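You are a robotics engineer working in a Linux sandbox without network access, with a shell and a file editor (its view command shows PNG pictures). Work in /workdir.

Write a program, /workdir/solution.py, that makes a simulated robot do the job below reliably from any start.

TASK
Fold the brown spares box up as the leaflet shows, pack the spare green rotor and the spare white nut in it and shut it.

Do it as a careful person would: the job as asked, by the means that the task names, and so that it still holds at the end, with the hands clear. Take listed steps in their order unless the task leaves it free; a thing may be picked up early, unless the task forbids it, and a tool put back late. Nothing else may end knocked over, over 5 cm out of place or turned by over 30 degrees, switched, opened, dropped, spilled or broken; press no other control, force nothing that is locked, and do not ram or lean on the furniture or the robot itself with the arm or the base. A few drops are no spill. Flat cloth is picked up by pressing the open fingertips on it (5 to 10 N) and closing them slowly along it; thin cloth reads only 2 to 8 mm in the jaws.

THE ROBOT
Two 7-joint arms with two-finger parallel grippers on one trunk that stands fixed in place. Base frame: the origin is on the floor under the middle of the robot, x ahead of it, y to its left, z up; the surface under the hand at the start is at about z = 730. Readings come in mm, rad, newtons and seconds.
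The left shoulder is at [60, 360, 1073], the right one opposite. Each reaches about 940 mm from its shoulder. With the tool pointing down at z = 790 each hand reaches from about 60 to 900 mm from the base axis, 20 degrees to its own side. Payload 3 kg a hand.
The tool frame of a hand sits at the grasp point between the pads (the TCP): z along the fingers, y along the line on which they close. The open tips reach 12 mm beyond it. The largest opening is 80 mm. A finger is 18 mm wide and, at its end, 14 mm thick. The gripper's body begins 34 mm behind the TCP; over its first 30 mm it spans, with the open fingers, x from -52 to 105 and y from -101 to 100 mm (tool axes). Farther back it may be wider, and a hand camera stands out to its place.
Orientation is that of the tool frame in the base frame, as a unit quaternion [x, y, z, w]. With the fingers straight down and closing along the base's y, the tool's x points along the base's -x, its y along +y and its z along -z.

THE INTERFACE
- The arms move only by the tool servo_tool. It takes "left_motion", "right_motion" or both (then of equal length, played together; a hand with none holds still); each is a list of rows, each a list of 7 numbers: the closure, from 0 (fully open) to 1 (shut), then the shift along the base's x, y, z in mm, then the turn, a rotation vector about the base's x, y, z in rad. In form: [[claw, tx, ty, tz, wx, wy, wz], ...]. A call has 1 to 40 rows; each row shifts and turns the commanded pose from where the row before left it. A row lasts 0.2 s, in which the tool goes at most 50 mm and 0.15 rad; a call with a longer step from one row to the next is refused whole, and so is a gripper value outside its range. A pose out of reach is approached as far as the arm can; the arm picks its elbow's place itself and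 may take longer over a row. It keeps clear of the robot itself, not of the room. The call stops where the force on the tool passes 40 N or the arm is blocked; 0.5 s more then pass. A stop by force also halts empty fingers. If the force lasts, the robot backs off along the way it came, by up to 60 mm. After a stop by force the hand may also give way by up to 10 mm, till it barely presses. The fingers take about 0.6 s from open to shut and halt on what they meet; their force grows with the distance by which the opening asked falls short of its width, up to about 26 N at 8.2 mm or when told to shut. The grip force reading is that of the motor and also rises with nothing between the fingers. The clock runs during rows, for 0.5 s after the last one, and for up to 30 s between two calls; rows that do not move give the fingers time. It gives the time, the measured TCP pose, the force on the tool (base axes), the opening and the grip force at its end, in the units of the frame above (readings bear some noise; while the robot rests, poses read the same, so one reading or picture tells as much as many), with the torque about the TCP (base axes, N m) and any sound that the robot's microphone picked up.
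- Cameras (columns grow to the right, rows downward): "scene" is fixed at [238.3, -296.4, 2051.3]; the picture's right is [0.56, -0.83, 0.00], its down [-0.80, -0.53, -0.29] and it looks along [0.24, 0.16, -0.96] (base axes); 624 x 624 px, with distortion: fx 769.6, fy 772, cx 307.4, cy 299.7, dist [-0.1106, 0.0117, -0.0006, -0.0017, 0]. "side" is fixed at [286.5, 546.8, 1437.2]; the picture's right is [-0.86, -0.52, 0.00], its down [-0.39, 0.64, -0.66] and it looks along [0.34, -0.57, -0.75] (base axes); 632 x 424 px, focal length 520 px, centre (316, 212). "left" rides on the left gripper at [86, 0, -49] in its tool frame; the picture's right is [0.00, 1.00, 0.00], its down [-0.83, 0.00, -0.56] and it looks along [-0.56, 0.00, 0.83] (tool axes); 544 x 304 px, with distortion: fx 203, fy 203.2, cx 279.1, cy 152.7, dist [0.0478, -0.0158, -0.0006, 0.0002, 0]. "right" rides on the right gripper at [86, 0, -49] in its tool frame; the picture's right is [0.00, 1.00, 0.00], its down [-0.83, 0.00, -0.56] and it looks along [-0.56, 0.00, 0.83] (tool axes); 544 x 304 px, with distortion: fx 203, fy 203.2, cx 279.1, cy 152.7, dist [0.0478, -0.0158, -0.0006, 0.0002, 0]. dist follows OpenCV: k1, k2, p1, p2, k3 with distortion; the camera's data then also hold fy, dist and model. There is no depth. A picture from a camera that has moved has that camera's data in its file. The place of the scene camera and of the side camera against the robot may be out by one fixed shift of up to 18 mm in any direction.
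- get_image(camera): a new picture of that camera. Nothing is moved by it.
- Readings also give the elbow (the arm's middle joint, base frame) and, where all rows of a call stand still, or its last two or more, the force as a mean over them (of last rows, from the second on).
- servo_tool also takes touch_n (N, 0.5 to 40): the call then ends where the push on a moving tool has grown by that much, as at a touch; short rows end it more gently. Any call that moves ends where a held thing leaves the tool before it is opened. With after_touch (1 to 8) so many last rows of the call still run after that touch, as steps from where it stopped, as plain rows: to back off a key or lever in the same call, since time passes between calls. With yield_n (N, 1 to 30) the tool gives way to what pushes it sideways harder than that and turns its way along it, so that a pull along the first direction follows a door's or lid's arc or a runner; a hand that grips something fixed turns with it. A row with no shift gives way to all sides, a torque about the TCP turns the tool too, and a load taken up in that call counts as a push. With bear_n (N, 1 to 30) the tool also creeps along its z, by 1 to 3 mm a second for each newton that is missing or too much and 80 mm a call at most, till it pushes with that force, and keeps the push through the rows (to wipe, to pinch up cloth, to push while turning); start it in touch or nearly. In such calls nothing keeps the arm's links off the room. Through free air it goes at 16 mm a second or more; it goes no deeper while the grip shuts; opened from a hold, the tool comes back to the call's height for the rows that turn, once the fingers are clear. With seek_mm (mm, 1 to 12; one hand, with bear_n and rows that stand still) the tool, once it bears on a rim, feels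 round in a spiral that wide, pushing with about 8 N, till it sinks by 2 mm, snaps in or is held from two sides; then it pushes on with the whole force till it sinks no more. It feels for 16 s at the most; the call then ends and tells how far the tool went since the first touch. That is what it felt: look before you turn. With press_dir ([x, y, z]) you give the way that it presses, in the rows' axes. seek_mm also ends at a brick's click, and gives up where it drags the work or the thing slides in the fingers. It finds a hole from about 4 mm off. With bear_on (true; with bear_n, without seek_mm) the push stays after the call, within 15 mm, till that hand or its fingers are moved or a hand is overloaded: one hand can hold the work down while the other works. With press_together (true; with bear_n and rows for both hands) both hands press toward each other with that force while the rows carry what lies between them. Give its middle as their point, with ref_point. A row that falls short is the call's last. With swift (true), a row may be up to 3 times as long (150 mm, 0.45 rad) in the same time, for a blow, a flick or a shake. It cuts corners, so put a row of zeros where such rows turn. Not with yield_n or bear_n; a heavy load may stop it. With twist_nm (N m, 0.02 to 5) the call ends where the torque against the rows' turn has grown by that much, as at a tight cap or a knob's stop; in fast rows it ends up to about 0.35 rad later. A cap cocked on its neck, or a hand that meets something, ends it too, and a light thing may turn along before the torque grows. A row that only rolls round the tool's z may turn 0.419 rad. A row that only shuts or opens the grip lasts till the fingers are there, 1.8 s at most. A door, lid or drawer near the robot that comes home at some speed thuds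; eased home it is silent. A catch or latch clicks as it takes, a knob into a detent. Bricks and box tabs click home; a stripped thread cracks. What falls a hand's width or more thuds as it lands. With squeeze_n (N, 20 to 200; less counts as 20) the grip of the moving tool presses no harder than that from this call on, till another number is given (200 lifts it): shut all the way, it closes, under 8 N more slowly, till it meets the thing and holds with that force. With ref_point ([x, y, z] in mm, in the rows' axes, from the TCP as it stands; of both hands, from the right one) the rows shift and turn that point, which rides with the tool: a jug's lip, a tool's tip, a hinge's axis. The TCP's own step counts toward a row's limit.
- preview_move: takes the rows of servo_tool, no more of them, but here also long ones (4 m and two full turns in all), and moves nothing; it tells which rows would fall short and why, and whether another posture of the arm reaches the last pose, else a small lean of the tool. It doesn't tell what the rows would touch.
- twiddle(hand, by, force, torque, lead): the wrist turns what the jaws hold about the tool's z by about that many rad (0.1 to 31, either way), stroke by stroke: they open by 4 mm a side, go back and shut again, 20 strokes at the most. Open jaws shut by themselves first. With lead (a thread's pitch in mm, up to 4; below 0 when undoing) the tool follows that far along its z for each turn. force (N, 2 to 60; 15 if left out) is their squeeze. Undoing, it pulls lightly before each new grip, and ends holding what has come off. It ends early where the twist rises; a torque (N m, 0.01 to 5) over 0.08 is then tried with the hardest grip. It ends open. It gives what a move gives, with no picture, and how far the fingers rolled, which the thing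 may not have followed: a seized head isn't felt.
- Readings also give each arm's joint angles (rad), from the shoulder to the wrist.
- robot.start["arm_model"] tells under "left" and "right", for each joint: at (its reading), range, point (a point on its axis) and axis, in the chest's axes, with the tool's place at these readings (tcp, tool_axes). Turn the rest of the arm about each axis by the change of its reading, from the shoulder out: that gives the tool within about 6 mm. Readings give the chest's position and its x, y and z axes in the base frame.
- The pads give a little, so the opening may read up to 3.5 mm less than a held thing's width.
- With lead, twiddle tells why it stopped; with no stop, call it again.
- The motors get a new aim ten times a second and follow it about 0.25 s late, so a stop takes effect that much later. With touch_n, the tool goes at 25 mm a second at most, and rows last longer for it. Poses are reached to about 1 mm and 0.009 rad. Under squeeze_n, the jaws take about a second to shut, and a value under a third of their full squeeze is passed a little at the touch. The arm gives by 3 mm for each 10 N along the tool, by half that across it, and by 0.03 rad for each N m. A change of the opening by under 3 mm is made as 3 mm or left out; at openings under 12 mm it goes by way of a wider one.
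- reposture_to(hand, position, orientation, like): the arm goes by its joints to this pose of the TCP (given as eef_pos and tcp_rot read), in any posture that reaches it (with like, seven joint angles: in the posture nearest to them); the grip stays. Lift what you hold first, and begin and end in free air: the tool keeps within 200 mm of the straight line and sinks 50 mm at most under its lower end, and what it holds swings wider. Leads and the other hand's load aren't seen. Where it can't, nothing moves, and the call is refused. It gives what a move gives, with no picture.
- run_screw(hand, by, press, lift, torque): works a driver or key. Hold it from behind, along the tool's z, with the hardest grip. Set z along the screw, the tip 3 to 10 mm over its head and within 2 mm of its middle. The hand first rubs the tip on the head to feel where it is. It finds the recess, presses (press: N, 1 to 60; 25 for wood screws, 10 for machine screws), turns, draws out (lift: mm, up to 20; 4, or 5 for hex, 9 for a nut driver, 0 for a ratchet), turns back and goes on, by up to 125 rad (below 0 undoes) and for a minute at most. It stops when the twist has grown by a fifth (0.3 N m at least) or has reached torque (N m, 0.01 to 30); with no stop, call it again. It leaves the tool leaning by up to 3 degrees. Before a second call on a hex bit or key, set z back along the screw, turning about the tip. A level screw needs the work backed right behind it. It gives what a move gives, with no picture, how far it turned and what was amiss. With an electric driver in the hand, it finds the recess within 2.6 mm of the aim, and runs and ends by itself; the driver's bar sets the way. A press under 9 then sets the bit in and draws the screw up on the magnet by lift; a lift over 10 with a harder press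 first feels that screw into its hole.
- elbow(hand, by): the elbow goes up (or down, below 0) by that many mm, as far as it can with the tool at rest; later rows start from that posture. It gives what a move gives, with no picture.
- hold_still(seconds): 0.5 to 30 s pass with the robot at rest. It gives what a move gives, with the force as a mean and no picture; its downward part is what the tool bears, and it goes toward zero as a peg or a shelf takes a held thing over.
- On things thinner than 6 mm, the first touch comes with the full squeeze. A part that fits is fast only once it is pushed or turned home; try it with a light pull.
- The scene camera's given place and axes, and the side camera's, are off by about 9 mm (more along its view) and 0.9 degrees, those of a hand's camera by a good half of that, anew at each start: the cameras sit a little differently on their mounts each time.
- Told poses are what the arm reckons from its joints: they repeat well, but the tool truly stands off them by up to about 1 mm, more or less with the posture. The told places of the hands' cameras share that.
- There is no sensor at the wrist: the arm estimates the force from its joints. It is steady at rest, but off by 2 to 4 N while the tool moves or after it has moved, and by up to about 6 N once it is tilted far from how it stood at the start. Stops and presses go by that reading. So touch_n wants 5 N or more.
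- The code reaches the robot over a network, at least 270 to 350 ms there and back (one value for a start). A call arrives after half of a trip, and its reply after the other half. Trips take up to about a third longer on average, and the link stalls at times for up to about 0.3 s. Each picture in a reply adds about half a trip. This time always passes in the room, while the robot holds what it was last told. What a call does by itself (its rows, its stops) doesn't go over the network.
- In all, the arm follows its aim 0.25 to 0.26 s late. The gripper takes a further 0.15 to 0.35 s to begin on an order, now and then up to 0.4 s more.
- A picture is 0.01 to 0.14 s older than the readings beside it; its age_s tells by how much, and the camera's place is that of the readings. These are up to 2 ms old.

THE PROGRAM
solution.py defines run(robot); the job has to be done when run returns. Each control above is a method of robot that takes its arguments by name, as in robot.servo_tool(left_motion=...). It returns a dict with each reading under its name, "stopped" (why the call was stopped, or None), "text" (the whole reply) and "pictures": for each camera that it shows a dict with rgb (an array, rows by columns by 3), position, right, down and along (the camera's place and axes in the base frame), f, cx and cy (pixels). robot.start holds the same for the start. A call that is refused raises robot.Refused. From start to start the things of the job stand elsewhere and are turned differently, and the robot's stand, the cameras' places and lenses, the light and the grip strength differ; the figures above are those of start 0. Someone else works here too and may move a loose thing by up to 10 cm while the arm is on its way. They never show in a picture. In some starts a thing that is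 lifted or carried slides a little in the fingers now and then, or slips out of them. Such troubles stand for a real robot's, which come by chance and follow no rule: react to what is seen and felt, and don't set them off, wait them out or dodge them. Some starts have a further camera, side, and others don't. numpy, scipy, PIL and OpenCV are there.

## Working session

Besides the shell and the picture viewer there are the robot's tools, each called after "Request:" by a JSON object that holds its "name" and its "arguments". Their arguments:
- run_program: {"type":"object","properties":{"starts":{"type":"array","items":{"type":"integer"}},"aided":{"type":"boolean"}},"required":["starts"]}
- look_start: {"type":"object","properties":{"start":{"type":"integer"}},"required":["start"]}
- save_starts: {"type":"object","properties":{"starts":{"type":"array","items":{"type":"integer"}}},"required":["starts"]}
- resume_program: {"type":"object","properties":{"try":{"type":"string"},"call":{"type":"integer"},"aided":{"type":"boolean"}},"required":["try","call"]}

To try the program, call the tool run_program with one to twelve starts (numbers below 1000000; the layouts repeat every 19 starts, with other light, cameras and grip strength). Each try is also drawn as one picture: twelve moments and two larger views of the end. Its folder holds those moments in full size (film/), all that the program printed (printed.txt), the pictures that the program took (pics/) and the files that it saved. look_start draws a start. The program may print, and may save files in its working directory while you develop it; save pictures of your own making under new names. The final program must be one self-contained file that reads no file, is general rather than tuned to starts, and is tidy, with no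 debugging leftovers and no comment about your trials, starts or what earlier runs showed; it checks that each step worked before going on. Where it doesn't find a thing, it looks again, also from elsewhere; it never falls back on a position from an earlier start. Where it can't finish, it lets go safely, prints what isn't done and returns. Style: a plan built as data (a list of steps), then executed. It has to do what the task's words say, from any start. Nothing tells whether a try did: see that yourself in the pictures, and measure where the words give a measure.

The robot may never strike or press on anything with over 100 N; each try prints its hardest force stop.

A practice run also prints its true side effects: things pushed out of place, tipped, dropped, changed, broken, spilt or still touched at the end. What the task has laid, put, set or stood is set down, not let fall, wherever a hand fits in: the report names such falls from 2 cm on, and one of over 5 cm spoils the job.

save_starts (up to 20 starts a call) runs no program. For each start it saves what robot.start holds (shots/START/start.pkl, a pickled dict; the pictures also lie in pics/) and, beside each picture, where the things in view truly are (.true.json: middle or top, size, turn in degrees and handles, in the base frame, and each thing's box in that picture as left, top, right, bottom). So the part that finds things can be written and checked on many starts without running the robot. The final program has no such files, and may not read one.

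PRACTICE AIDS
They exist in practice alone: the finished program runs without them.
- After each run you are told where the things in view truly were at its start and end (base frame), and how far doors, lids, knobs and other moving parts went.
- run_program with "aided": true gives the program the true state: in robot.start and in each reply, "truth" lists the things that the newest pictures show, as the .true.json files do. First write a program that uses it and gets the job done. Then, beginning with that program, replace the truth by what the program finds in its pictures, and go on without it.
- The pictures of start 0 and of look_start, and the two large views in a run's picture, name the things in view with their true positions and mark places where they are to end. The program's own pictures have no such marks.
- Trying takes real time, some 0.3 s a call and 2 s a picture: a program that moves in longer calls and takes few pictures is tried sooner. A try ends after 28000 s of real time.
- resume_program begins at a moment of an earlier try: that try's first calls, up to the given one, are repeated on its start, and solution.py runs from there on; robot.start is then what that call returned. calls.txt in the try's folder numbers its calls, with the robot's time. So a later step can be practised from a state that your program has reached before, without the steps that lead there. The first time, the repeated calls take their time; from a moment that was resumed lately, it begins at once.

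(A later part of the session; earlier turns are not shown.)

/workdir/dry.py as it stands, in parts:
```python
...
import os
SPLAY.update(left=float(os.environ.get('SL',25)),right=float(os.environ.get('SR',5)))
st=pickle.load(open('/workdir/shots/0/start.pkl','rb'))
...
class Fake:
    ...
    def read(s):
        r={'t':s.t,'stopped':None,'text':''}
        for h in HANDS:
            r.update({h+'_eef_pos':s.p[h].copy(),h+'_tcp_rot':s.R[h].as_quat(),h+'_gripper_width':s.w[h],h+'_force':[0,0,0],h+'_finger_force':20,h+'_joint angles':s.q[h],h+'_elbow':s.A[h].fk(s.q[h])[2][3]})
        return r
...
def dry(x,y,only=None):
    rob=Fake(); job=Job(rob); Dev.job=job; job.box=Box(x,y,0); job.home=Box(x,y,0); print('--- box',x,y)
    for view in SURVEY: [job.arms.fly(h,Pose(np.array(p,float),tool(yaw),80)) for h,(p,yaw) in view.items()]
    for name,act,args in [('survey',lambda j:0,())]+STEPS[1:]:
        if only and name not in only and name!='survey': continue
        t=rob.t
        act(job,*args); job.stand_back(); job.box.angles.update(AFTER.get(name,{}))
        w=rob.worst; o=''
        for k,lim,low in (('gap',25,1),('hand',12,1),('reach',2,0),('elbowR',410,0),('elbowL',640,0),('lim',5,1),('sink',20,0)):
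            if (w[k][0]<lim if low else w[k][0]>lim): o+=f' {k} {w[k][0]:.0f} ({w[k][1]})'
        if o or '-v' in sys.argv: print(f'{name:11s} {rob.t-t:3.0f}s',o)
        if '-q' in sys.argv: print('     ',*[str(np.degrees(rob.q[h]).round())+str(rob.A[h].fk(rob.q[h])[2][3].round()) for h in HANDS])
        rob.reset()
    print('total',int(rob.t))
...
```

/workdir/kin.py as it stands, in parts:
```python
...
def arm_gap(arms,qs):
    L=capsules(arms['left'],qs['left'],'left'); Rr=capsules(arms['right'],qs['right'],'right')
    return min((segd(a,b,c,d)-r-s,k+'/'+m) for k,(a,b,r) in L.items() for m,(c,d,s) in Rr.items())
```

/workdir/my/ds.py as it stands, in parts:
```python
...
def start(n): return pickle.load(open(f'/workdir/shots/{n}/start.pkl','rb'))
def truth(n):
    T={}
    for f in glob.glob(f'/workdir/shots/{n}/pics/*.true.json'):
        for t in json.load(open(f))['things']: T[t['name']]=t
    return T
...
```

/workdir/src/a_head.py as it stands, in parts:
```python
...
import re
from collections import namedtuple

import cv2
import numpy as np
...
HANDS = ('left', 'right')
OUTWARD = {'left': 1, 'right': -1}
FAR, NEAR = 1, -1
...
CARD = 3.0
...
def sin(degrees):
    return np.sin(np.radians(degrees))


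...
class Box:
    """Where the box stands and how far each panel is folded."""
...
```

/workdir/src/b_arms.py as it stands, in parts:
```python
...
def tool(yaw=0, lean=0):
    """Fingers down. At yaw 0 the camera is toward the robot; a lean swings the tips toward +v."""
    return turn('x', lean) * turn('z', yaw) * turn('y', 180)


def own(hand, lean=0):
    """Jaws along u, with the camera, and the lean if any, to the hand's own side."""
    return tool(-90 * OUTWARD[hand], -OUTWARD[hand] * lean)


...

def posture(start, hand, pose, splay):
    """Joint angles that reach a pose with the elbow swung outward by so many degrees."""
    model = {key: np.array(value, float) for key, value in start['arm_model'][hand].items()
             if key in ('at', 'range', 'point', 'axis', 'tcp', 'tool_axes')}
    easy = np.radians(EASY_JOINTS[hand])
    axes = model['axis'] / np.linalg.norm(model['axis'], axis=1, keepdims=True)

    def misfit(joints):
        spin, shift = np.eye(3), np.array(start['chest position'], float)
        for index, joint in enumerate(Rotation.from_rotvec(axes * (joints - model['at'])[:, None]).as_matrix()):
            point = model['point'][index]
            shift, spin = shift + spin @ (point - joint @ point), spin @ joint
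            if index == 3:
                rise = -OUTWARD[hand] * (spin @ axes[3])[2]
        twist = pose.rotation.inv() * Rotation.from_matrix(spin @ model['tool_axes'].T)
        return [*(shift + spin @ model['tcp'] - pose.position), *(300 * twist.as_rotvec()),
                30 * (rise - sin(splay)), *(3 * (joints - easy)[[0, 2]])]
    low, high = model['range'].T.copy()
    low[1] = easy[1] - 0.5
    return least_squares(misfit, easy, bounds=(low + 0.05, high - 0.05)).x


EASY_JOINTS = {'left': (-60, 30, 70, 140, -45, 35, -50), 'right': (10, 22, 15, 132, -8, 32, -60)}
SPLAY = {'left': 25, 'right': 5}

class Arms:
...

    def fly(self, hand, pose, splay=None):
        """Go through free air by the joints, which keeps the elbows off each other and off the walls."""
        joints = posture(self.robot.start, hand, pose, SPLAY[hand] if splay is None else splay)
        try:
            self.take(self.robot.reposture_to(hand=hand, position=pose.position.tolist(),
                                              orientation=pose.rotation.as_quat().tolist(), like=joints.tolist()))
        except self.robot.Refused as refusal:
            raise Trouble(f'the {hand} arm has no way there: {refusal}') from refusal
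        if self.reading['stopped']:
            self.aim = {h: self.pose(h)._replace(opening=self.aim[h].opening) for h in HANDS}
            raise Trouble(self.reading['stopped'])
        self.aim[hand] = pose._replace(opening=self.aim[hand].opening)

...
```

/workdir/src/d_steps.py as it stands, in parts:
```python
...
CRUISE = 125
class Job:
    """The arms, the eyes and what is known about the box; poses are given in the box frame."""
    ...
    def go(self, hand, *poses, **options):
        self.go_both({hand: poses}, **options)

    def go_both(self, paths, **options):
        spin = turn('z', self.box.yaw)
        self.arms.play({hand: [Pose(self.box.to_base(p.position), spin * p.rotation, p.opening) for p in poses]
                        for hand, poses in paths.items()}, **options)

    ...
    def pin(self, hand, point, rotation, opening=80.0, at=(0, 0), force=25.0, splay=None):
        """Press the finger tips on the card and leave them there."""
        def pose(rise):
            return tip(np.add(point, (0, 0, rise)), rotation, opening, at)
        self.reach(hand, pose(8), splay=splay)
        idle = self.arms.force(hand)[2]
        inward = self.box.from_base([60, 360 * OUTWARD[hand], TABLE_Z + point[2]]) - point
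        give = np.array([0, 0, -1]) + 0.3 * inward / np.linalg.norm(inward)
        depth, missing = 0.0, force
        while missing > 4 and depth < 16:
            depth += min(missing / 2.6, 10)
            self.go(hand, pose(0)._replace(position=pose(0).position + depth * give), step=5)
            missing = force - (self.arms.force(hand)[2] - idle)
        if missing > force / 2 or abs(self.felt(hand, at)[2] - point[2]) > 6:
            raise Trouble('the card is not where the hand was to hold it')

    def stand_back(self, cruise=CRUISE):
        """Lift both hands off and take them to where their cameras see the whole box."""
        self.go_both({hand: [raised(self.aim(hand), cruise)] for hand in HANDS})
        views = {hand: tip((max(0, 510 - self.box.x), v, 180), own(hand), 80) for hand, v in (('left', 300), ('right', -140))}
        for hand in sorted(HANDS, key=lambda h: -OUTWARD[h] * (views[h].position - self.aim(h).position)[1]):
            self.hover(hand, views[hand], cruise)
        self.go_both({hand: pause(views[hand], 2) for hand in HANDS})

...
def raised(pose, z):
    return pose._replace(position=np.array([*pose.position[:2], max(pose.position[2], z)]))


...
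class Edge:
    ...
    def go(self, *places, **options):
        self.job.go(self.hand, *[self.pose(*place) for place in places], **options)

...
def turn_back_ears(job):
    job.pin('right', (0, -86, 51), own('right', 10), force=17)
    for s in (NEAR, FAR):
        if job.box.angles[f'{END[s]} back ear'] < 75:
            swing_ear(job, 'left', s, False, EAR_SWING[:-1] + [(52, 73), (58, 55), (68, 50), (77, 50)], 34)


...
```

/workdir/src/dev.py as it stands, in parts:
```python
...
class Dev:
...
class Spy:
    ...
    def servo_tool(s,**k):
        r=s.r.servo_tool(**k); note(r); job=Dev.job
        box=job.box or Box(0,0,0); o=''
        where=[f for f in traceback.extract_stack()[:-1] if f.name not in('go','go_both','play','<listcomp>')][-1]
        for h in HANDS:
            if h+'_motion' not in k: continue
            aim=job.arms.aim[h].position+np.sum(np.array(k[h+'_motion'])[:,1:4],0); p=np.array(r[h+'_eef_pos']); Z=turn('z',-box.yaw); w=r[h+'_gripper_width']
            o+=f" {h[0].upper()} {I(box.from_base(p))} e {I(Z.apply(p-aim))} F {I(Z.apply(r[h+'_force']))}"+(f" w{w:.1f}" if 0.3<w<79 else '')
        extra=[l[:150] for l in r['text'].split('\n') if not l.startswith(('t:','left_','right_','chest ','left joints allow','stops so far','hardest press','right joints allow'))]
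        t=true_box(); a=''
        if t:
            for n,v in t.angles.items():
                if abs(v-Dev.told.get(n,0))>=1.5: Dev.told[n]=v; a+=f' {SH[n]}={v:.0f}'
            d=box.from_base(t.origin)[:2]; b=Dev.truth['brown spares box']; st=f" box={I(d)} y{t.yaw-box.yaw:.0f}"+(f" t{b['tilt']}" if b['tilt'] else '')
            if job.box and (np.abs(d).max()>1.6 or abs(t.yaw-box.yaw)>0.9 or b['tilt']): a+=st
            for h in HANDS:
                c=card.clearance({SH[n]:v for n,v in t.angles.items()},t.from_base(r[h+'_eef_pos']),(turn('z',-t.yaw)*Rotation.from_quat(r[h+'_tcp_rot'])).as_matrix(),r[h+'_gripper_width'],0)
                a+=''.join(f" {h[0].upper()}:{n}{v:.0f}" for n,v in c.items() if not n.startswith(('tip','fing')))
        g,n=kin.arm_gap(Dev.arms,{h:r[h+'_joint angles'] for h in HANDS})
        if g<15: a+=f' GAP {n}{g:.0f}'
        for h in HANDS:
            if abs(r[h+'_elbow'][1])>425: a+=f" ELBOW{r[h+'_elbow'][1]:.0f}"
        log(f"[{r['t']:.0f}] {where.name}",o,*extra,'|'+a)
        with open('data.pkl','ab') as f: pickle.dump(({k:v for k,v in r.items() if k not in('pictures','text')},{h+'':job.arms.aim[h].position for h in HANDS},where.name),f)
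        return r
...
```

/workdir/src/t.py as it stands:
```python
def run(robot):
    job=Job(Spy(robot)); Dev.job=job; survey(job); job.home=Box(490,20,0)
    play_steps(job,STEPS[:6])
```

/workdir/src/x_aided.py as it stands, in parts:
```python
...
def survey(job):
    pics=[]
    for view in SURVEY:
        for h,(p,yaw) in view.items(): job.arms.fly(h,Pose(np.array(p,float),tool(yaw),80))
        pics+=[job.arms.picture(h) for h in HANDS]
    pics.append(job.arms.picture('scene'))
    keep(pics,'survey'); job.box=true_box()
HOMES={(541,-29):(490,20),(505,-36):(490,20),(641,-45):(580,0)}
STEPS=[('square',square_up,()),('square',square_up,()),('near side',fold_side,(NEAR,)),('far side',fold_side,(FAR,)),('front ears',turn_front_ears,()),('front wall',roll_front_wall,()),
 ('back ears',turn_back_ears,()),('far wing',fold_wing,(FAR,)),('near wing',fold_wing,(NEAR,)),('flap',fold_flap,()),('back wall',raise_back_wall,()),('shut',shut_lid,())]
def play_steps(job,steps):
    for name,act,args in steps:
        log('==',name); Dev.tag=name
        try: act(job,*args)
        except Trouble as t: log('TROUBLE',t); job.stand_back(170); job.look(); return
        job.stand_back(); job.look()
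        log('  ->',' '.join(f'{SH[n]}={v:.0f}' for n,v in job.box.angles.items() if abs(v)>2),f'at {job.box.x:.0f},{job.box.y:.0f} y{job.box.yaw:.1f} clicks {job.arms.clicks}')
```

```bash
cd /workdir && cat kin.py card.py my/ds.py; my/L 60
```

```text
import numpy as np, pickle
from scipy.spatial.transform import Rotation as Ro
def rodr(a,t):
    K=np.array([[0,-a[2],a[1]],[a[2],0,-a[0]],[-a[1],a[0],0]])
    return np.eye(3)+np.sin(t)*K+(1-np.cos(t))*K@K
class Arm:
    def __init__(s,start,h):
        m=start['arm_model'][h]; c=np.array(start['chest position'])
        s.q0=np.array(m['at']); s.lim=np.array(m['range']); s.P=np.array(m['point'])+c
        s.A=np.array(m['axis']); s.A/=np.linalg.norm(s.A,axis=1)[:,None]
        s.tcp=np.array(m['tcp'])+c; s.R0=Ro.from_matrix(np.array(m['tool_axes']).T).as_matrix()
    def fk(s,q):
        R=np.eye(3); t=np.zeros(3); P=[];A=[]
        for i in range(7):
            P.append(R@s.P[i]+t); A.append(R@s.A[i])
            Ri=rodr(s.A[i],q[i]-s.q0[i]); t=t+R@(s.P[i]-Ri@s.P[i]); R=R@Ri
        return R@s.tcp+t,R@s.R0,np.array(P),np.array(A)
    def jac(s,p,P,A): return np.r_[np.cross(A,p-P).T,A.T]
    def ik(s,p,R,q,n=60,qpref=None):
        q=np.array(q,float); W=np.r_[1,1,1,300,300,300.]
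        for it in range(n):
            pc,Rc,P,A=s.fk(q)
            e=np.r_[p-pc,Ro.from_matrix(R@Rc.T).as_rotvec()]*W
            J=s.jac(pc,P,A)*W[:,None]
            mid=s.lim.mean(1); half=(s.lim[:,1]-s.lim[:,0])/2
            room=half-np.abs(q-mid)
            g=-np.sign(q-mid)*np.maximum(0,0.35-room)*0.6
            if qpref is not None: g=g+0.05*(qpref-q)*np.array([0,0,1,0,0,0,0])
            Ji=J.T@np.linalg.inv(J@J.T+25*np.eye(6))
            dq=Ji@e+(np.eye(7)-Ji@J)@g
            m=np.abs(dq).max()
            if m>0.3: dq*=0.3/m
            q=np.clip(q+dq,s.lim[:,0],s.lim[:,1])
            if np.linalg.norm(e)<0.3 and m<3e-3: break
        return q,np.linalg.norm(e)

def hand_boxes(w=0.):
    """(lo,hi) boxes in the tool frame"""
    g=w/2
    B=[((-9,g,-8),(9,g+14,11.7)),((-9,-g-14,-8),(9,-g,11.7)),
       ((-10.5,g,-34),(10.5,g+26,-8)),((-10.5,-g-26,-34),(10.5,-g,-8)),
       ((-22,-101,-50),(22,100,-34)),((-32,-103,-112),(32,101,-50)),
       ((-52,-22,-93),(-29,22,-49)),((30,-22,-70),(105,22,-38)),
       ((-40,-40,-160),(40,40,-100))]
    return [(np.array(a,float),np.array(b,float)) for a,b in B]
def box_pts(lo,hi,d=12):
    ax=[np.linspace(lo[i],hi[i],max(2,int((hi[i]-lo[i])/d)+2)) for i in range(3)]
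    P=np.stack(np.meshgrid(*ax,indexing='ij'),-1).reshape(-1,3)
    return P[((np.abs(P-lo)<1e-6)|(np.abs(P-hi)<1e-6)).sum(1)>=1]
_c={}
def hand_pts(w):
    k=round(w)
    if k not in _c: _c[k]=np.vstack([box_pts(*b) for b in hand_boxes(w)])
    return _c[k]
def sdf(P,boxes):
    out=np.full(len(P),1e9)
    for lo,hi in boxes:
        q=np.maximum(lo-P,P-hi); out=np.minimum(out,np.linalg.norm(np.maximum(q,0),axis=1)+np.minimum(q.max(1),0))
    return out
def hand_gap(a,b):
    (p,R,w),(p2,R2,w2)=a,b
    d1=sdf((hand_pts(w)@R.T+p-p2)@R2,hand_boxes(w2)).min()
    d2=sdf((hand_pts(w2)@R2.T+p2-p)@R,hand_boxes(w)).min()
    return min(d1,d2)
def segd(a,b,c,d):
    t=np.linspace(0,1,25)[:,None]; P=a+(b-a)*t
    u=d-c; k=np.clip((P-c)@u/max(u@u,1e-9),0,1)[:,None]
    return np.linalg.norm(P-c-u*k,axis=1).min()

def capsules(arm,q,h):
    p,R,P,A=arm.fk(np.array(q,float))
    def meet(i,j):
        t=np.linalg.lstsq(np.c_[A[i],-A[j]],P[j]-P[i],rcond=None)[0]; return P[i]+A[i]*t[0]
    S=meet(0,1); W=meet(4,5); E=P[3]+A[3]*((W-P[3])@A[3]); z=R[:,2]
    f=A[4]*np.sign(A[4]@(W-E)); J=P[6]+A[6]*((W-P[6])@A[6])
    side=np.cross(-z,J-W); side/=np.linalg.norm(side); side*=(1 if h=='right' else -1)
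    return {'upper':(S,E,65),'fore':(E,W-f*230,62),'fork':(W-f*200+side*45,W+side*88,36),'knob':(W+side*60,W+side*88,44),'l6':(W,J,50),'l7':(J-z*36,J+z*110,47)}
def seg2(a,b,c,d):
    return segd(a,b,c,d)
def arm_gap(arms,qs):
    L=capsules(arms['left'],qs['left'],'left'); Rr=capsules(arms['right'],qs['right'],'right')
    return min((segd(a,b,c,d)-r-s,k+'/'+m) for k,(a,b,r) in L.items() for m,(c,d,s) in Rr.items())
import numpy as np
from kin import rodr
ZH=1.5
def mir(P): return [(-u,v) for u,v in P]
_side=[(96.5,-86),(145,-86),(145,86),(96.5,86)]
_fe=[(99.5,-86),(99.5,-146.5),(132,-146.5),(143,-127),(143,-86)]
_be=[(99.5,86),(143,86),(143,141.5),(99.5,141.5)]
_wing=[(92,143),(108,151),(124,168),(133,188),(133,283),(92,298)]
# name: parent, hinge point, outward direction, outline
PANELS={'base':(None,(0,0),(1,0),[(-96.5,-89),(96.5,-89),(96.5,89),(-96.5,89)]),
 'RS':('base',(96.5,0),(1,0),_side),'LS':('base',(-96.5,0),(-1,0),mir(_side)),
 'RF':('RS',(120,-86),(0,-1),_fe),'LF':('LS',(-120,-86),(0,-1),mir(_fe)),
 'RB':('RS',(120,86),(0,1),_be),'LB':('LS',(-120,86),(0,1),mir(_be)),
 'FW':('base',(0,-89),(0,-1),[(-97.5,-89),(-97.5,-137),(97.5,-137),(97.5,-89)]),
 'WT':('FW',(0,-137),(0,-1),[(-96,-137),(-96,-144),(96,-144),(96,-137)]),
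 'IW':('WT',(0,-144),(0,-1),[(-94,-144),(-94,-191),(94,-191),(94,-144)]),
 'BW':('base',(0,89),(0,1),[(-97,89),(97,89),(97,137),(-97,137)]),
 'LID':('BW',(0,137),(0,1),[(-92,137),(92,137),(92,305.6),(-92,305.6)]),
 'RW':('LID',(92,220),(1,0),_wing),'LW':('LID',(-92,220),(-1,0),mir(_wing)),
 'FL':('LID',(0,305.6),(0,1),[(-88,305.6),(88,305.6),(76,346),(-76,346)])}
def frames(ang):
    T={}
    for n,(par,H,o,_) in PANELS.items():
        if par is None: T[n]=(np.eye(3),np.zeros(3)); continue
        R0,t0=T[par]; H=np.array([*H,ZH]); R=rodr(np.array([o[1],-o[0],0.]),np.radians(ang.get(n,0)))
        T[n]=(R0@R,t0+R0@(H-R@H))
    return T
def _fill(P,d=5):
    import cv2
    P=np.array(P,float); out=[]
    for a,b in zip(P,np.roll(P,-1,0)): out+=list(np.linspace(a,b,int(np.linalg.norm(b-a)/2.5)+2))
    lo,hi=P.min(0),P.max(0)
    out+=[(u,v) for u in np.arange(lo[0],hi[0],d) for v in np.arange(lo[1],hi[1],d) if cv2.pointPolygonTest(P.astype('f4'),(u,v),False)>0]
    return np.c_[np.array(out),np.full(len(out),ZH)]
PTS={n:_fill(p[3]) for n,p in PANELS.items()}
def cloud(ang):
    T=frames(ang); return {n:PTS[n]@T[n][0].T+T[n][1] for n in PANELS}
def clearance(ang,p,R,w,lim=3):
    from kin import hand_boxes,sdf
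    B=hand_boxes(w); names=['tip','tip','fing','fing','body','body','cube','cam','wrist']; out={}
    for n,P in cloud(ang).items():
        Q=(P-p)@R; Q=Q[np.abs(Q).max(1)<170]
        if not len(Q): continue
        for b,k in zip(B,names):
            if k=='tip' and n=='base': continue
            d=sdf(Q,[b]).min()-1.5
            if d<lim: out[k+'-'+n]=min(d,out.get(k+'-'+n,9))
    return out
import sys; sys.path.insert(0,'/workdir')
import json,glob,pickle,numpy as np,cv2
from lib import project
def start(n): return pickle.load(open(f'/workdir/shots/{n}/start.pkl','rb'))
def truth(n):
    T={}
    for f in glob.glob(f'/workdir/shots/{n}/pics/*.true.json'):
        for t in json.load(open(f))['things']: T[t['name']]=t
    return T
def ortho(pic,x0=150,x1=1100,y0=-750,y1=750,s=2.,z=730):
    xs=np.arange(x1,x0,-s); ys=np.arange(y1,y0,-s); X,Y=np.meshgrid(xs,ys,indexing='ij')
    P=np.c_[X.ravel(),Y.ravel(),np.full(X.size,z)]
    q=project(pic,P).reshape(*X.shape,2).astype('f4')
    d=(P-pic['position']); c=(d@pic['along'])/np.linalg.norm(d,axis=1); q[(c<0.5).reshape(X.shape)]=-10
    return cv2.remap(pic['rgb'],q[...,0],q[...,1],cv2.INTER_LINEAR),X,Y
/workdir/runs/069_start0
  reposture
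  reposture
  reposture
  reposture
== square
  reposture
  reposture
[24] square_up  L 0,230,22 e 0,0,0 F -2,-1,0 R 0,-40,22 e 0,0,0 F -2,-1,-2 | ELBOW430
[25] square_up  L 0,231,15 e 0,1,7 F -6,2,18 R 0,-40,15 e 0,0,7 F -6,-4,13 | ELBOW428
[28] square_up  L -81,270,15 e 3,-1,7 F 5,-2,15 R -48,2,15 e 3,-1,7 F 1,-7,13 | box=-50,39 y6 ELBOW439
[30] square_up  L -84,271,35 e 0,0,0 F -1,-1,-1 R -51,3,34 e 0,0,0 F 0,1,-3 | box=-52,40 y6 ELBOW440
[31] stand_back  L 0,231,124 e 0,1,-1 F -1,0,0 R 0,-40,124 e 0,0,0 F -1,-2,-2 | box=4,-3 y-1
  reposture
  reposture
[37] stand_back  L 20,300,192 e 0,0,0 F -1,-2,1 R 20,-140,192 e 0,0,0 F -2,-1,-4 | box=4,-3 y-1 ELBOW494
  ->  at 494,17 y-1.1 clicks 0
== square
  reposture
  reposture
[43] square_up  L 0,230,23 e 0,0,0 F 1,-1,2 R 0,-40,23 e 0,0,0 F -2,0,-3 | ELBOW475
[44] square_up  L 0,230,15 e 0,0,7 F -4,1,20 R -1,-40,15 e -1,0,7 F -4,-4,14 | ELBOW479
[46] square_up  L -4,232,15 e 4,-1,7 F 7,-3,17 R -1,-39,15 e 2,-2,7 F 0,-7,13 | box=-1,2 y1 ELBOW478
[47] square_up  L -9,234,34 e 0,1,0 F -1,-3,0 R -3,-37,34 e 0,0,-1 F -2,1,-5 | box=-3,3 y1 ELBOW477
[48] stand_back  L 0,230,125 e 0,0,0 F -1,-3,0 R 0,-40,125 e 0,0,0 F 0,1,-3 | ELBOW466
  reposture
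  reposture
[54] stand_back  L 20,300,192 e 0,0,0 F -1,0,1 R 20,-140,192 e 0,0,0 F -2,-1,-1 | ELBOW493
  ->  at 491,20 y0.0 clicks 0
== near side
  reposture
[58] reach  R 40,-43,24 e 0,0,0 F 0,-1,-2 | ELBOW493
[60] pin  R 39,-44,17 e 1,1,10 F -2,-1,18 | ELBOW493
[61] pin  R 39,-44,17 e 2,1,11 F -3,-1,22 | ELBOW493
  reposture
[65] reach  L -137,45,120 e 0,0,100 F -1,-1,0 left hand out of reach, approached as far as the arm can: row 1 (row 1: the arm would meet the other arm; short by 15.0 mm and 0.0 rad) |
TROUBLE a pose is out of reach
[66] stand_back  L -136,45,120 e 0,0,-50 F -2,-1,0 R 37,-45,45 e 0,0,-125 F -1,1,-2 left hand out of reach, approached as far as the arm can: row 1 (row 1: the arm would meet the other arm; short by 12.0 mm and 0.0 rad) 
```

View /workdir/start0/pics/000_scene.png

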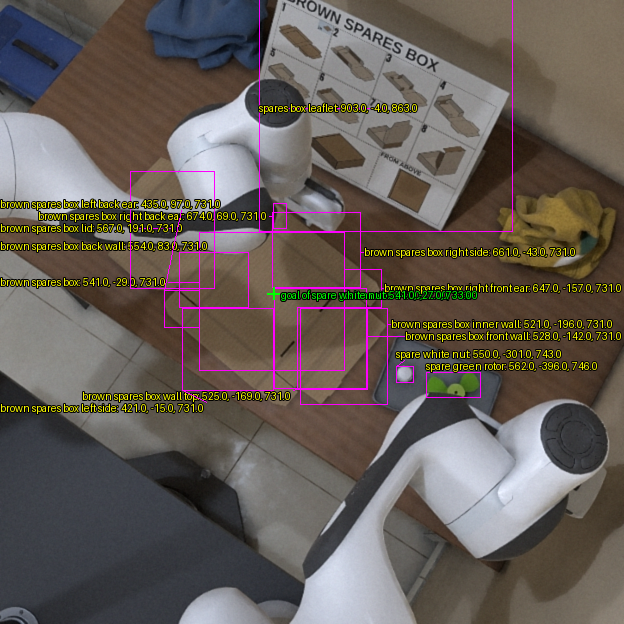

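```bash
cd /workdir && ls my | head -80; ls runs/069_start0 runs/069_start0/pics | head -50; python3 - <<'E'
import pickle,numpy as np,kin
f=open('runs/069_start0/data.pkl','rb'); D=[]
while True:
    try: D.append(pickle.load(f))
    except EOFError: break
st=pickle.load(open('shots/0/start.pkl','rb')); A={h:kin.Arm(st,h) for h in ('left','right')}
for r,aim,w in D[-4:]:
    q={h:r[h+'_joint angles'] for h in A}
    print(w,r['t'],kin.arm_gap(A,q),{h:np.degrees(q[h]).round().tolist() for h in A},r['left_elbow'],r['right_elbow'])
E
```

```text
C
L
a.png
b.png
cal.py
chain.py
close_v1.py
close_v2.py
ds.py
gap.py
lay.py
leaf0.png
leaf1.png
leaf2.png
leaf3.png
leaf4.png
leaf5.png
leaf6.png
leaf7.png
leaf8.png
leafs.png
o4.py
ortho.py
ortho2.py
ortho3.py
reach.py
sc0.png
sc1.png
scenes0.png
scenes1.png
scenes2.png
stiff.py
tab.py
v.png
runs/069_start0:
calls.txt
data.pkl
film
film.png
log.txt
look01.pkl
look02.pkl
look03.pkl
pics
printed.txt
solution.py

runs/069_start0/pics:
000_left.json
000_left.png
000_right.json
000_right.png
000_scene.json
000_scene.png
000_side.json
000_side.png
004_left.json
004_left.png
005_right.json
005_right.png
009_left.json
009_left.png
010_right.json
010_right.png
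011_scene.json
011_scene.png
025_left.json
025_left.png
026_right.json
026_right.png
040_left.json
040_left.png
041_right.json
041_right.png
pin 60.0 (np.float64(253.1048379732198), 'l7/knob') {'left': [-89.0, 26.0, 92.0, 144.0, -39.0, 44.0, -57.0], 'right': [18.0, 39.0, 17.0, 123.0, 26.0, 11.0, -85.0]} [144.3, 493.1, 1359.0] [298.9, -254.9, 1270.1]
pin 61.0 (np.float64(253.32480170381376), 'l7/knob') {'left': [-89.0, 26.0, 92.0, 144.0, -39.0, 44.0, -57.0], 'right': [18.0, 39.0, 17.0, 123.0, 26.0, 11.0, -85.0]} [144.3, 493.1, 1359.0] [299.0, -255.8, 1269.8]
reach 65.0 (np.float64(20.586924864298794), 'l7/knob') {'left': [-37.0, 25.0, 74.0, 150.0, -48.0, 33.0, -10.0], 'right': [18.0, 39.0, 17.0, 123.0, 26.0, 11.0, -85.0]} [229.1, 387.9, 1351.0] [299.0, -255.8, 1269.8]
stand_back 66.0 (np.float64(20.07296385146475), 'l7/knob') {'left': [-37.0, 25.0, 74.0, 150.0, -48.0, 33.0, -10.0], 'right': [18.0, 34.0, 17.0, 125.0, 26.0, 14.0, -83.0]} [229.1, 387.9, 1351.0] [283.1, -261.0, 1290.1]
```

View /workdir/my/leafs.png

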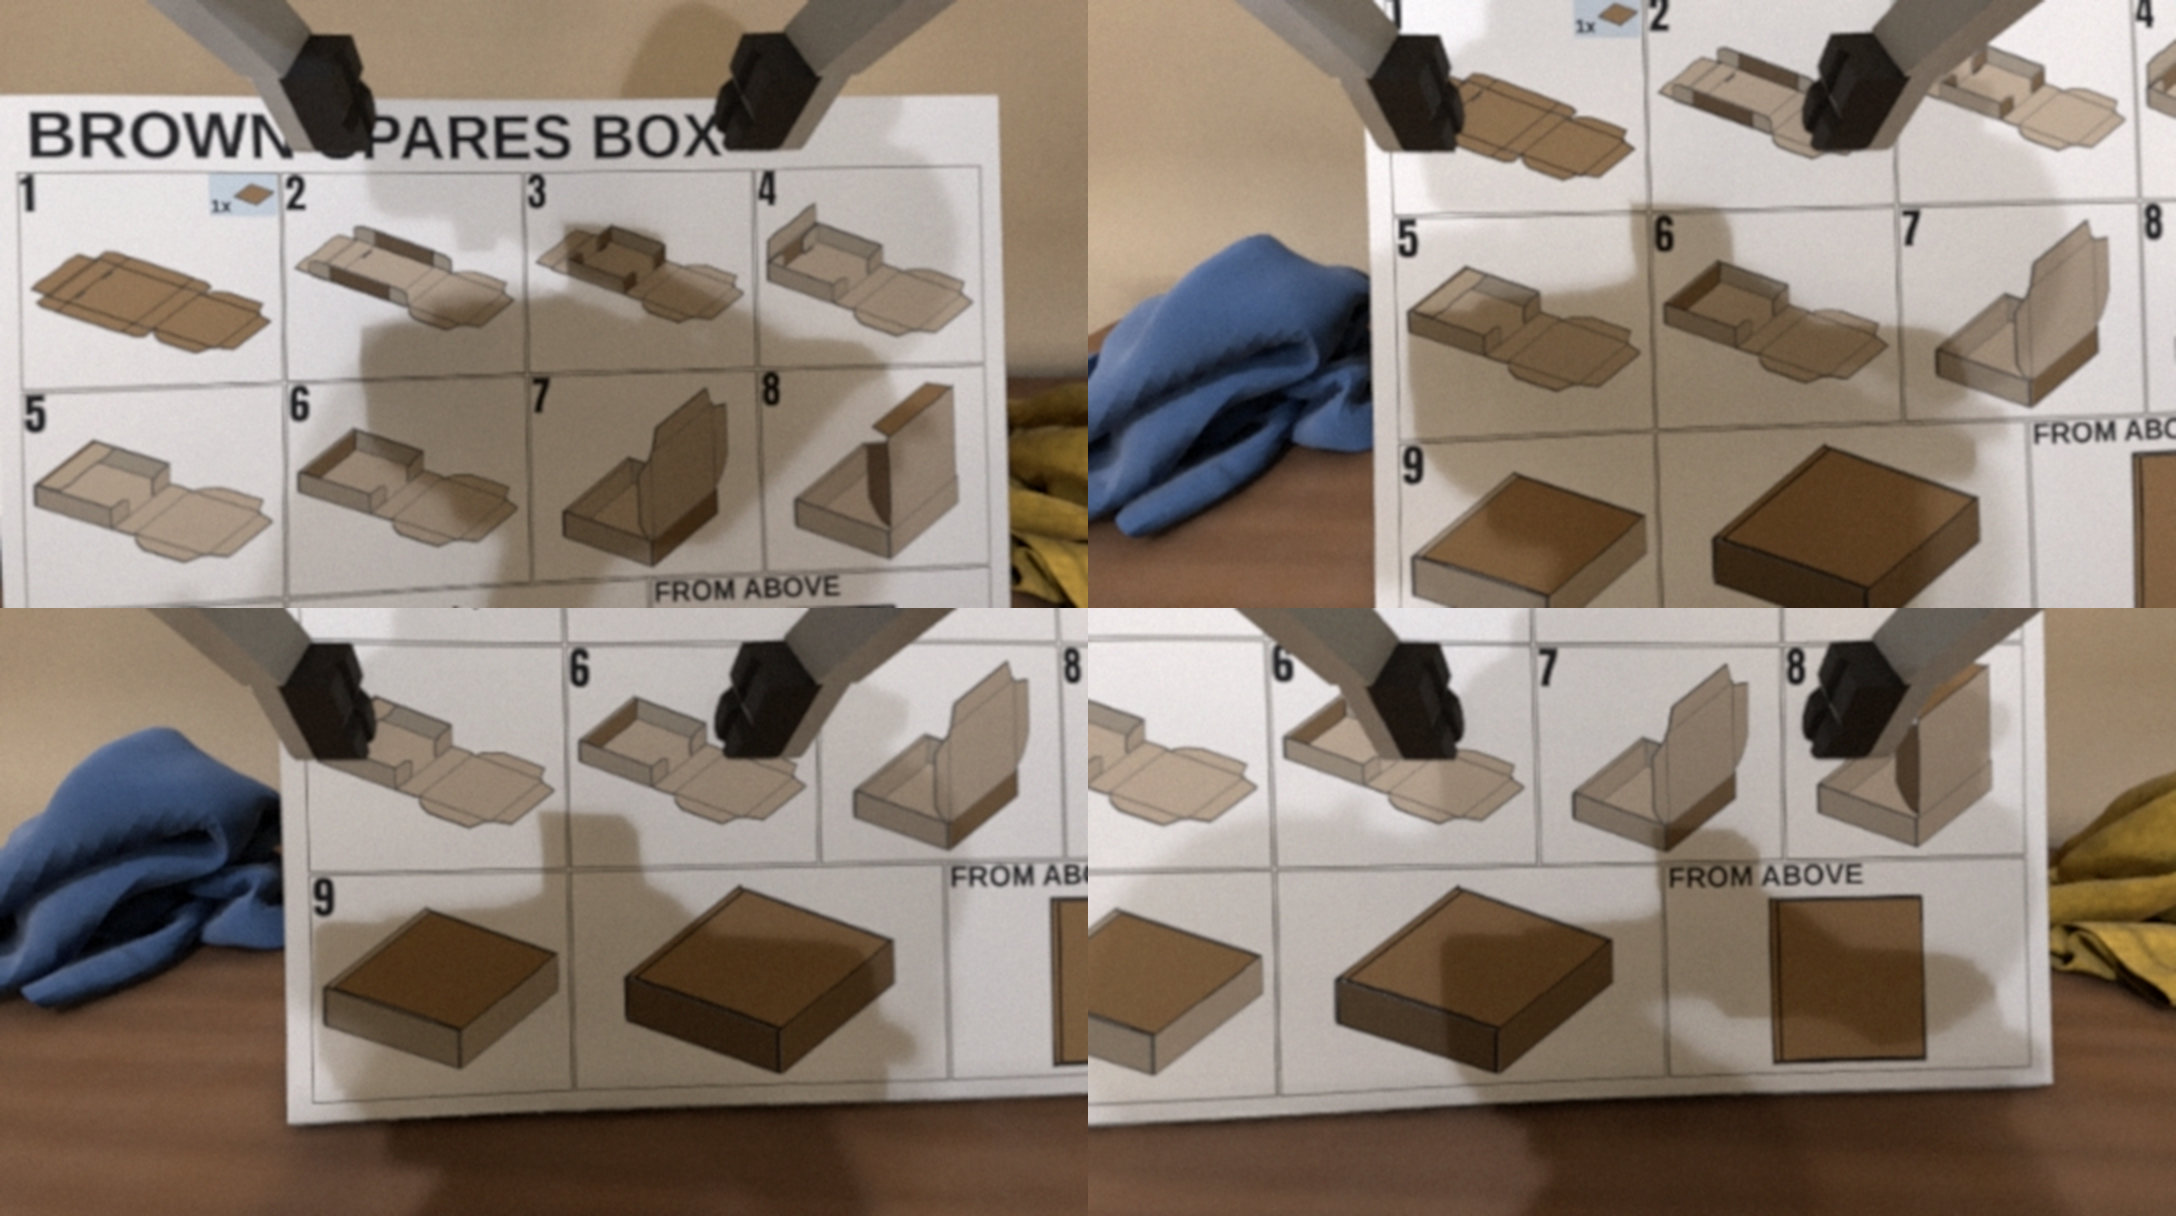

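```bash
cd /workdir && ls runs/069_start0/film; tail -3 runs/069_start0/calls.txt | cut -c1-200; cat my/gap.py
```

```text
00_0s.png
01_7s.png
02_14s.png
03_15s.png
04_22s.png
05_28s.png
06_41s.png
07_47s.png
08_52s.png
09_58s.png
10_63s.png
11_66s.png
38 63.5 s reposture_to
39 65.0 s servo_tool
40 66.0 s servo_tool
import sys,pickle; sys.path.insert(0,'/workdir')
from kin import *
st=pickle.load(open('/workdir/shots/0/start.pkl','rb')); arms={h:Arm(st,h) for h in ('left','right')}
for run in sys.argv[1:]:
    with open(f'/workdir/runs/{run}/data.pkl','rb') as f:
        while True:
            try: r,c,tag=pickle.load(f)
            except EOFError: break
            g,n=arm_gap(arms,{h:r[h+'_joint angles'] for h in arms})
            if g<35: print(run,int(r['t']),tag[:12],round(g),n)
```

```bash
cd /workdir && for s in "25 5" "25 20" "25 35" "40 20" "40 35"; do set -- $s; echo "SL $1 SR $2"; SL=$1 SR=$2 python3 dry.py 420,80 490,20 580,-20 "near side" "far side" -v | grep -v "survey\|total\|---"; done
```

```text
SL 25 SR 5
near side    36s  gap 15 (pry:l6/knob)
far side     36s 
near side    36s  gap 10 (pry:l6/knob)
far side     36s 
near side    36s  gap 9 (pry:l6/knob)
far side     36s  gap 22 (engage:l7/knob)
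SL 25 SR 20
near side    36s 
far side     36s 
near side    36s 
far side     36s 
near side    36s 
far side     36s 
SL 25 SR 35
near side    36s  elbowR 420 (flyr<pin)
far side     36s  elbowR 420 (flyr<engage)
near side    36s  elbowR 457 (flyr<pin)
far side     36s  elbowR 457 (flyr<engage)
near side    36s  elbowR 456 (flyr<pin)
far side     36s  elbowR 456 (flyr<engage)
SL 40 SR 20
near side    36s 
far side     36s 
near side    36s 
far side     36s 
near side    36s 
far side     36s 
SL 40 SR 35
near side    36s  elbowR 420 (flyr<pin)
far side     36s  elbowR 420 (flyr<engage)
near side    36s  elbowR 457 (flyr<pin)
far side     36s  elbowR 457 (flyr<engage)
near side    36s  elbowR 456 (flyr<pin)
far side     36s  elbowR 456 (flyr<engage)
```

```bash
cd /workdir && python3 - <<'E'
import re
s=open('src/b_arms.py').read()
s=s.replace('''def posture(start, hand, pose, splay):
    """Joint angles that reach a pose with the elbow swung outward by so many degrees."""''','''def posture(start, hand, pose, elbow_out):
    """Joint angles that reach a pose with the elbow swung outward, but no farther from the middle than given."""''')
s=s.replace('''                rise = -OUTWARD[hand] * (spin @ axes[3])[2]
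''','''                rise = -OUTWARD[hand] * (spin @ axes[3])[2]
                excess = max(0, OUTWARD[hand] * (shift + spin @ point)[1] - elbow_out)
''')
s=s.replace("30 * (rise - sin(splay)), *(3","30 * (rise - sin(SPLAY)), excess, *(3")
s=s.replace("SPLAY = {'left': 25, 'right': 5}","SPLAY = 30\nELBOW_OUT = {'left': 520, 'right': 385}")
s=s.replace("def fly(self, hand, pose, splay=None):","def fly(self, hand, pose, tuck=0):")
s=s.replace("SPLAY[hand] if splay is None else splay)","ELBOW_OUT[hand] - tuck)")
open('src/b_arms.py','w').write(s)
s=open('src/d_steps.py').read()
s=s.replace("splay=None","tuck=0").replace("splay=splay","tuck=tuck").replace(", splay)",", tuck)")
open('src/d_steps.py','w').write(s)
s=open('dry.py').read()
s=s.replace("SPLAY.update(left=float(os.environ.get('SL',25)),right=float(os.environ.get('SR',5)))","SPLAY=float(os.environ.get('SP',SPLAY))")
s=s.replace("('gap',25,1)","('gap',float(os.environ.get('G',45)),1)")
open('dry.py','w').write(s)
E
python3 dry.py 420,80 490,20 580,-20 -v
```

```text
--- box 420.0 80.0
survey        7s  sink 52 (flyl<dry)
square       18s 
near side    36s 
far side     36s 
front ears   33s  sink 30 (flyr<swing_ear)
front wall   68s  hand 3 (flyl<stand_back)
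back ears    36s  reach 16 (flyl<swing_ear) lim 1 (reachl4)
far wing     36s 
near wing    36s  reach 57 (reachl) lim 0 (reachl4) sink 34 (flyl<stand_back)
flap         38s 
back wall    31s  gap 21 (raise_back_wall:knob/l7) sink 45 (flyl<stand_back)
shut         37s  elbowR 423 (stand_back) elbowL 658 (shut_lid)
total 422
--- box 490.0 20.0
survey        7s  sink 52 (flyl<dry)
square       18s 
near side    36s 
far side     36s 
front ears   33s  sink 25 (flyr<swing_ear)
front wall   68s  hand 3 (roll_front_wall)
back ears    36s 
far wing     36s 
near wing    36s 
flap         38s 
back wall    31s 
shut         37s  elbowR 416 (stand_back) elbowL 655 (shut_lid)
total 422
--- box 580.0 -20.0
survey        7s  sink 52 (flyl<dry)
square       18s 
near side    36s 
far side     36s 
front ears   33s 
front wall   68s  hand 3 (roll_front_wall)
back ears    36s 
far wing     36s  gap 44 (pry:knob/l7)
near wing    36s 
flap         38s 
back wall    31s 
shut         37s  elbowR 415 (shut_lid)
total 422
```

```bash
cd /workdir && python3 - <<'E'
import sys; sys.path.insert(0,'my')
from ds import *
for n in (0,3,7):
    T=truth(n)
    for k in T:
        if 'rotor' in k or 'nut' in k or 'tray' in k: print(n,{a:b for a,b in T[k].items() if a!='box'})
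import pickle
L=pickle.load(open('runs/069_start0/look01.pkl','rb')); L2=pickle.load(open('runs/069_start0/look03.pkl','rb'))
im=np.vstack([np.hstack([p['rgb'] for p in L['pics'][:2]]),np.hstack([p['rgb'] for p in L['pics'][2:4]]),np.hstack([p['rgb'] for p in L2['pics']])])
cv2.imwrite('my/a.png',cv2.resize(im,None,fx=1.4,fy=1.4,interpolation=cv2.INTER_CUBIC)[...,::-1])
E
```

```text
0 {'name': 'spare green rotor', 'centre': [562.0, -396.0, 746.0], 'size': [86.0, 94.0, 24.0], 'yaw': -139.0, 'tilt': 0, 'foot_top_z': [734.0, 758.0]}
0 {'name': 'spare white nut', 'centre': [550.0, -301.0, 743.0], 'size': [28.0, 28.0, 18.0], 'yaw': -169.0, 'tilt': 0, 'foot_top_z': [734.0, 752.0]}
3 {'name': 'spare green rotor', 'centre': [538.0, -287.0, 746.0], 'size': [86.0, 94.0, 24.0], 'yaw': 46.0, 'tilt': 0, 'foot_top_z': [734.0, 758.0]}
3 {'name': 'spare white nut', 'centre': [558.0, -381.0, 743.0], 'size': [28.0, 28.0, 18.0], 'yaw': 16.0, 'tilt': 0, 'foot_top_z': [734.0, 752.0]}
3 {'name': 'grey tray', 'centre': [541.0, -321.0, 735.0], 'size': [130.0, 200.0, 10.0], 'yaw': 16.0, 'tilt': 0, 'foot_top_z': [730.0, 740.0]}
7 {'name': 'spare green rotor', 'centre': [570.0, -367.0, 746.0], 'size': [86.0, 94.0, 24.0], 'yaw': 75.0, 'tilt': 0, 'foot_top_z': [734.0, 758.0]}
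7 {'name': 'spare white nut', 'centre': [633.0, -439.0, 743.0], 'size': [28.0, 28.0, 18.0], 'yaw': 45.0, 'tilt': 0, 'foot_top_z': [734.0, 752.0]}
7 {'name': 'grey tray', 'centre': [590.0, -395.0, 735.0], 'size': [130.0, 200.0, 10.0], 'yaw': 45.0, 'tilt': 0, 'foot_top_z': [730.0, 740.0]}
```

View /workdir/my/a.png

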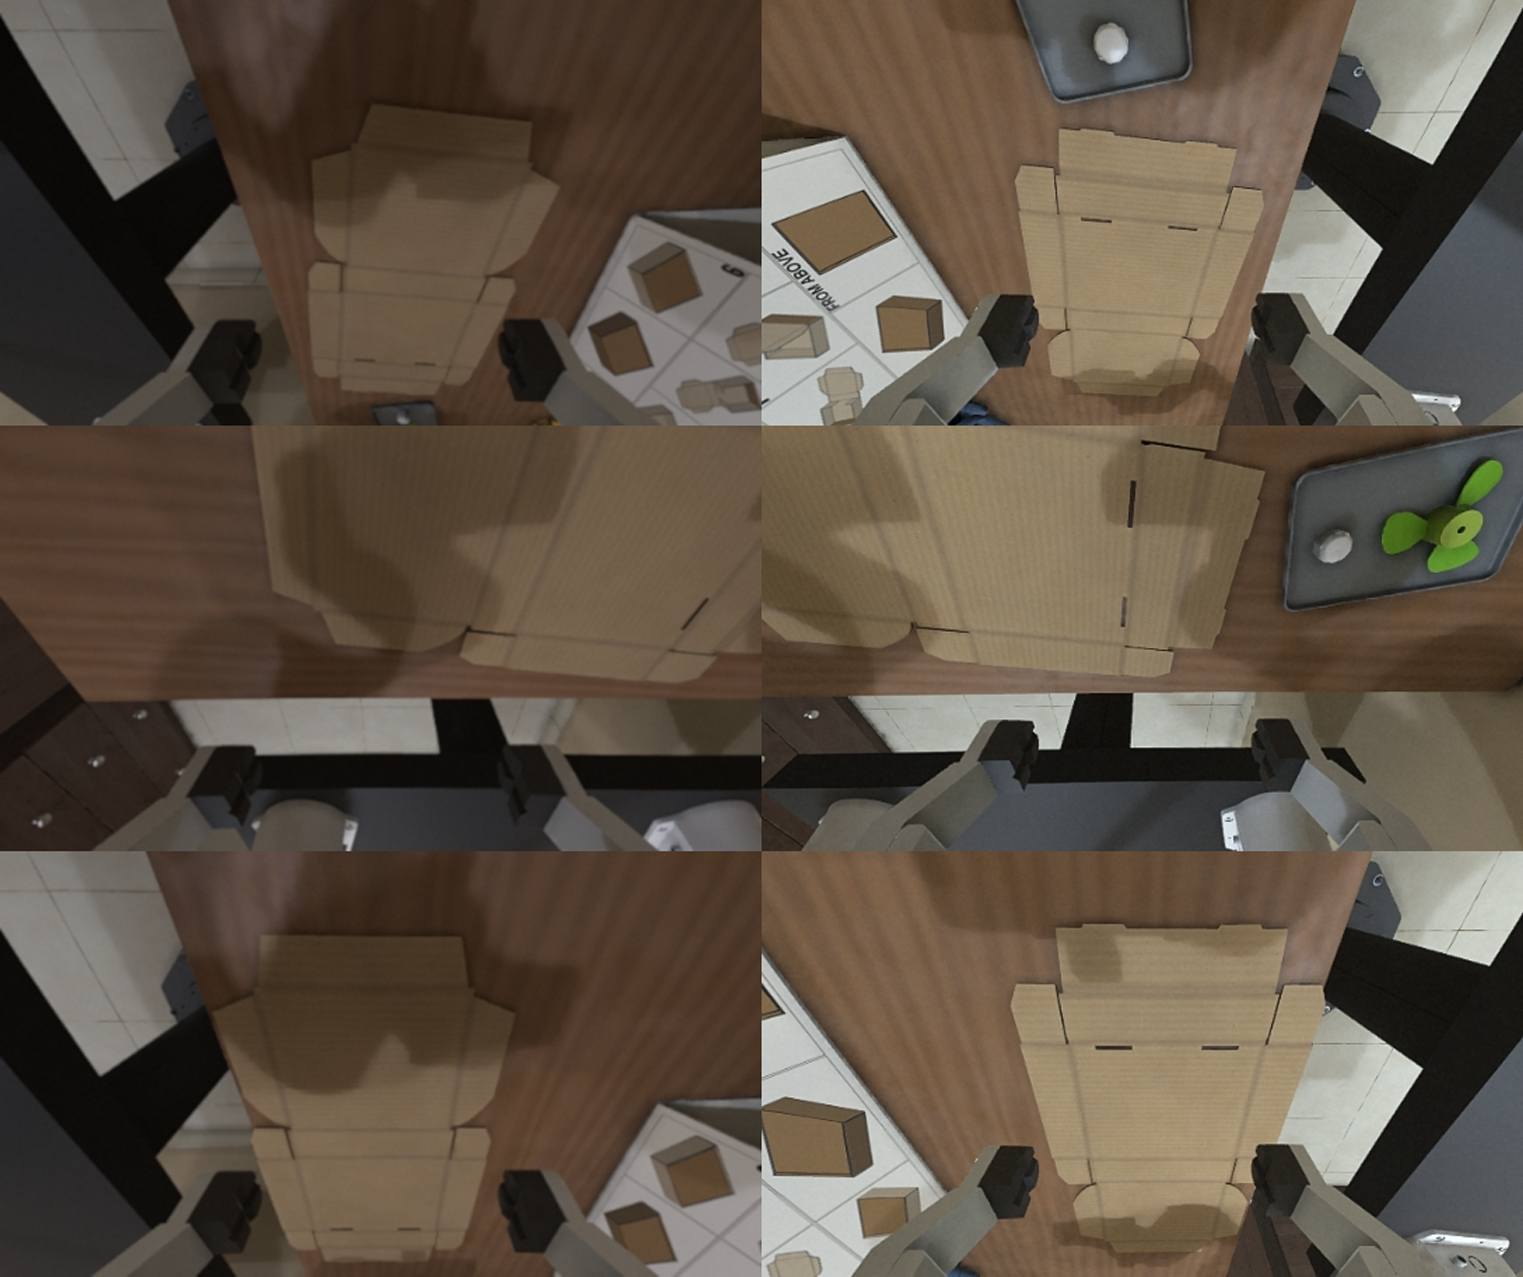

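```bash
cd /workdir && python3 - <<'E'
s=open('src/d_steps.py').read()
s=s.replace('''        self.go_both({hand: [raised(self.aim(hand), cruise)] for hand in HANDS})
        views''','''        self.lift_off(cruise)
        views''')
s=s.replace('''    def stand_back(self, cruise=CRUISE):''','''    def lift_off(self, cruise):
        """Lift both hands together or, if one arm is in the other's way, each by itself and outward."""
        try:
            self.go_both({hand: [raised(self.aim(hand), cruise)] for hand in HANDS})
        except Trouble:
            for hand in 2 * HANDS:
                above = raised(self.aim(hand), cruise)
                with suppress(Trouble):
                    self.go(hand, above._replace(position=above.position + (0, 25 * OUTWARD[hand], 0)))

    def stand_back(self, cruise=CRUISE):''')
s=s.replace("job.pin('right', (0, -86, 51), own('right', 10), force=17)\n    for s in (NEAR, FAR):","job.pin('right', (-17, -120, CARD), tool())\n    for s in (NEAR, FAR):")
open('src/d_steps.py','w').write(s)
s=open('src/a_head.py').read()
s=s.replace("from collections import namedtuple\n","from collections import namedtuple\nfrom contextlib import suppress\n")
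open('src/a_head.py','w').write(s)
s=open('src/x_aided.py').read()
s=s.replace("('front wall',roll_front_wall,()),\n ('back ears',turn_back_ears,()),","('back ears',turn_back_ears,()),('front wall',roll_front_wall,()),\n ")
open('src/x_aided.py','w').write(s)
s=open('src/dev.py').read()
s=s.replace("if abs(r[h+'_elbow'][1])>425:","if r[h+'_elbow'][1]<-425:").replace("if g<15:","if g<28:")
open('src/dev.py','w').write(s)
open('src/t.py','w').write('''def run(robot):
    job=Job(Spy(robot)); Dev.job=job; survey(job); job.home=Box(495,20,0)
    play_steps(job,STEPS[:7])
''')
E
python3 dry.py 420,80 490,20 580,-20 "back ears" "front wall"; python3 build.py a_head b_arms d_steps dev x_aided t
```

```text
--- box 420.0 80.0
survey        7s  sink 52 (flyl<dry)
back ears    37s  reach 16 (flyl<swing_ear) lim 1 (reachl4)
front wall   68s  hand 3 (flyl<stand_back)
total 122
--- box 490.0 20.0
survey        7s  sink 52 (flyl<dry)
front wall   68s  hand 3 (roll_front_wall)
total 122
--- box 580.0 -20.0
survey        7s  sink 52 (flyl<dry)
front wall   68s  hand 3 (roll_front_wall)
total 122
```

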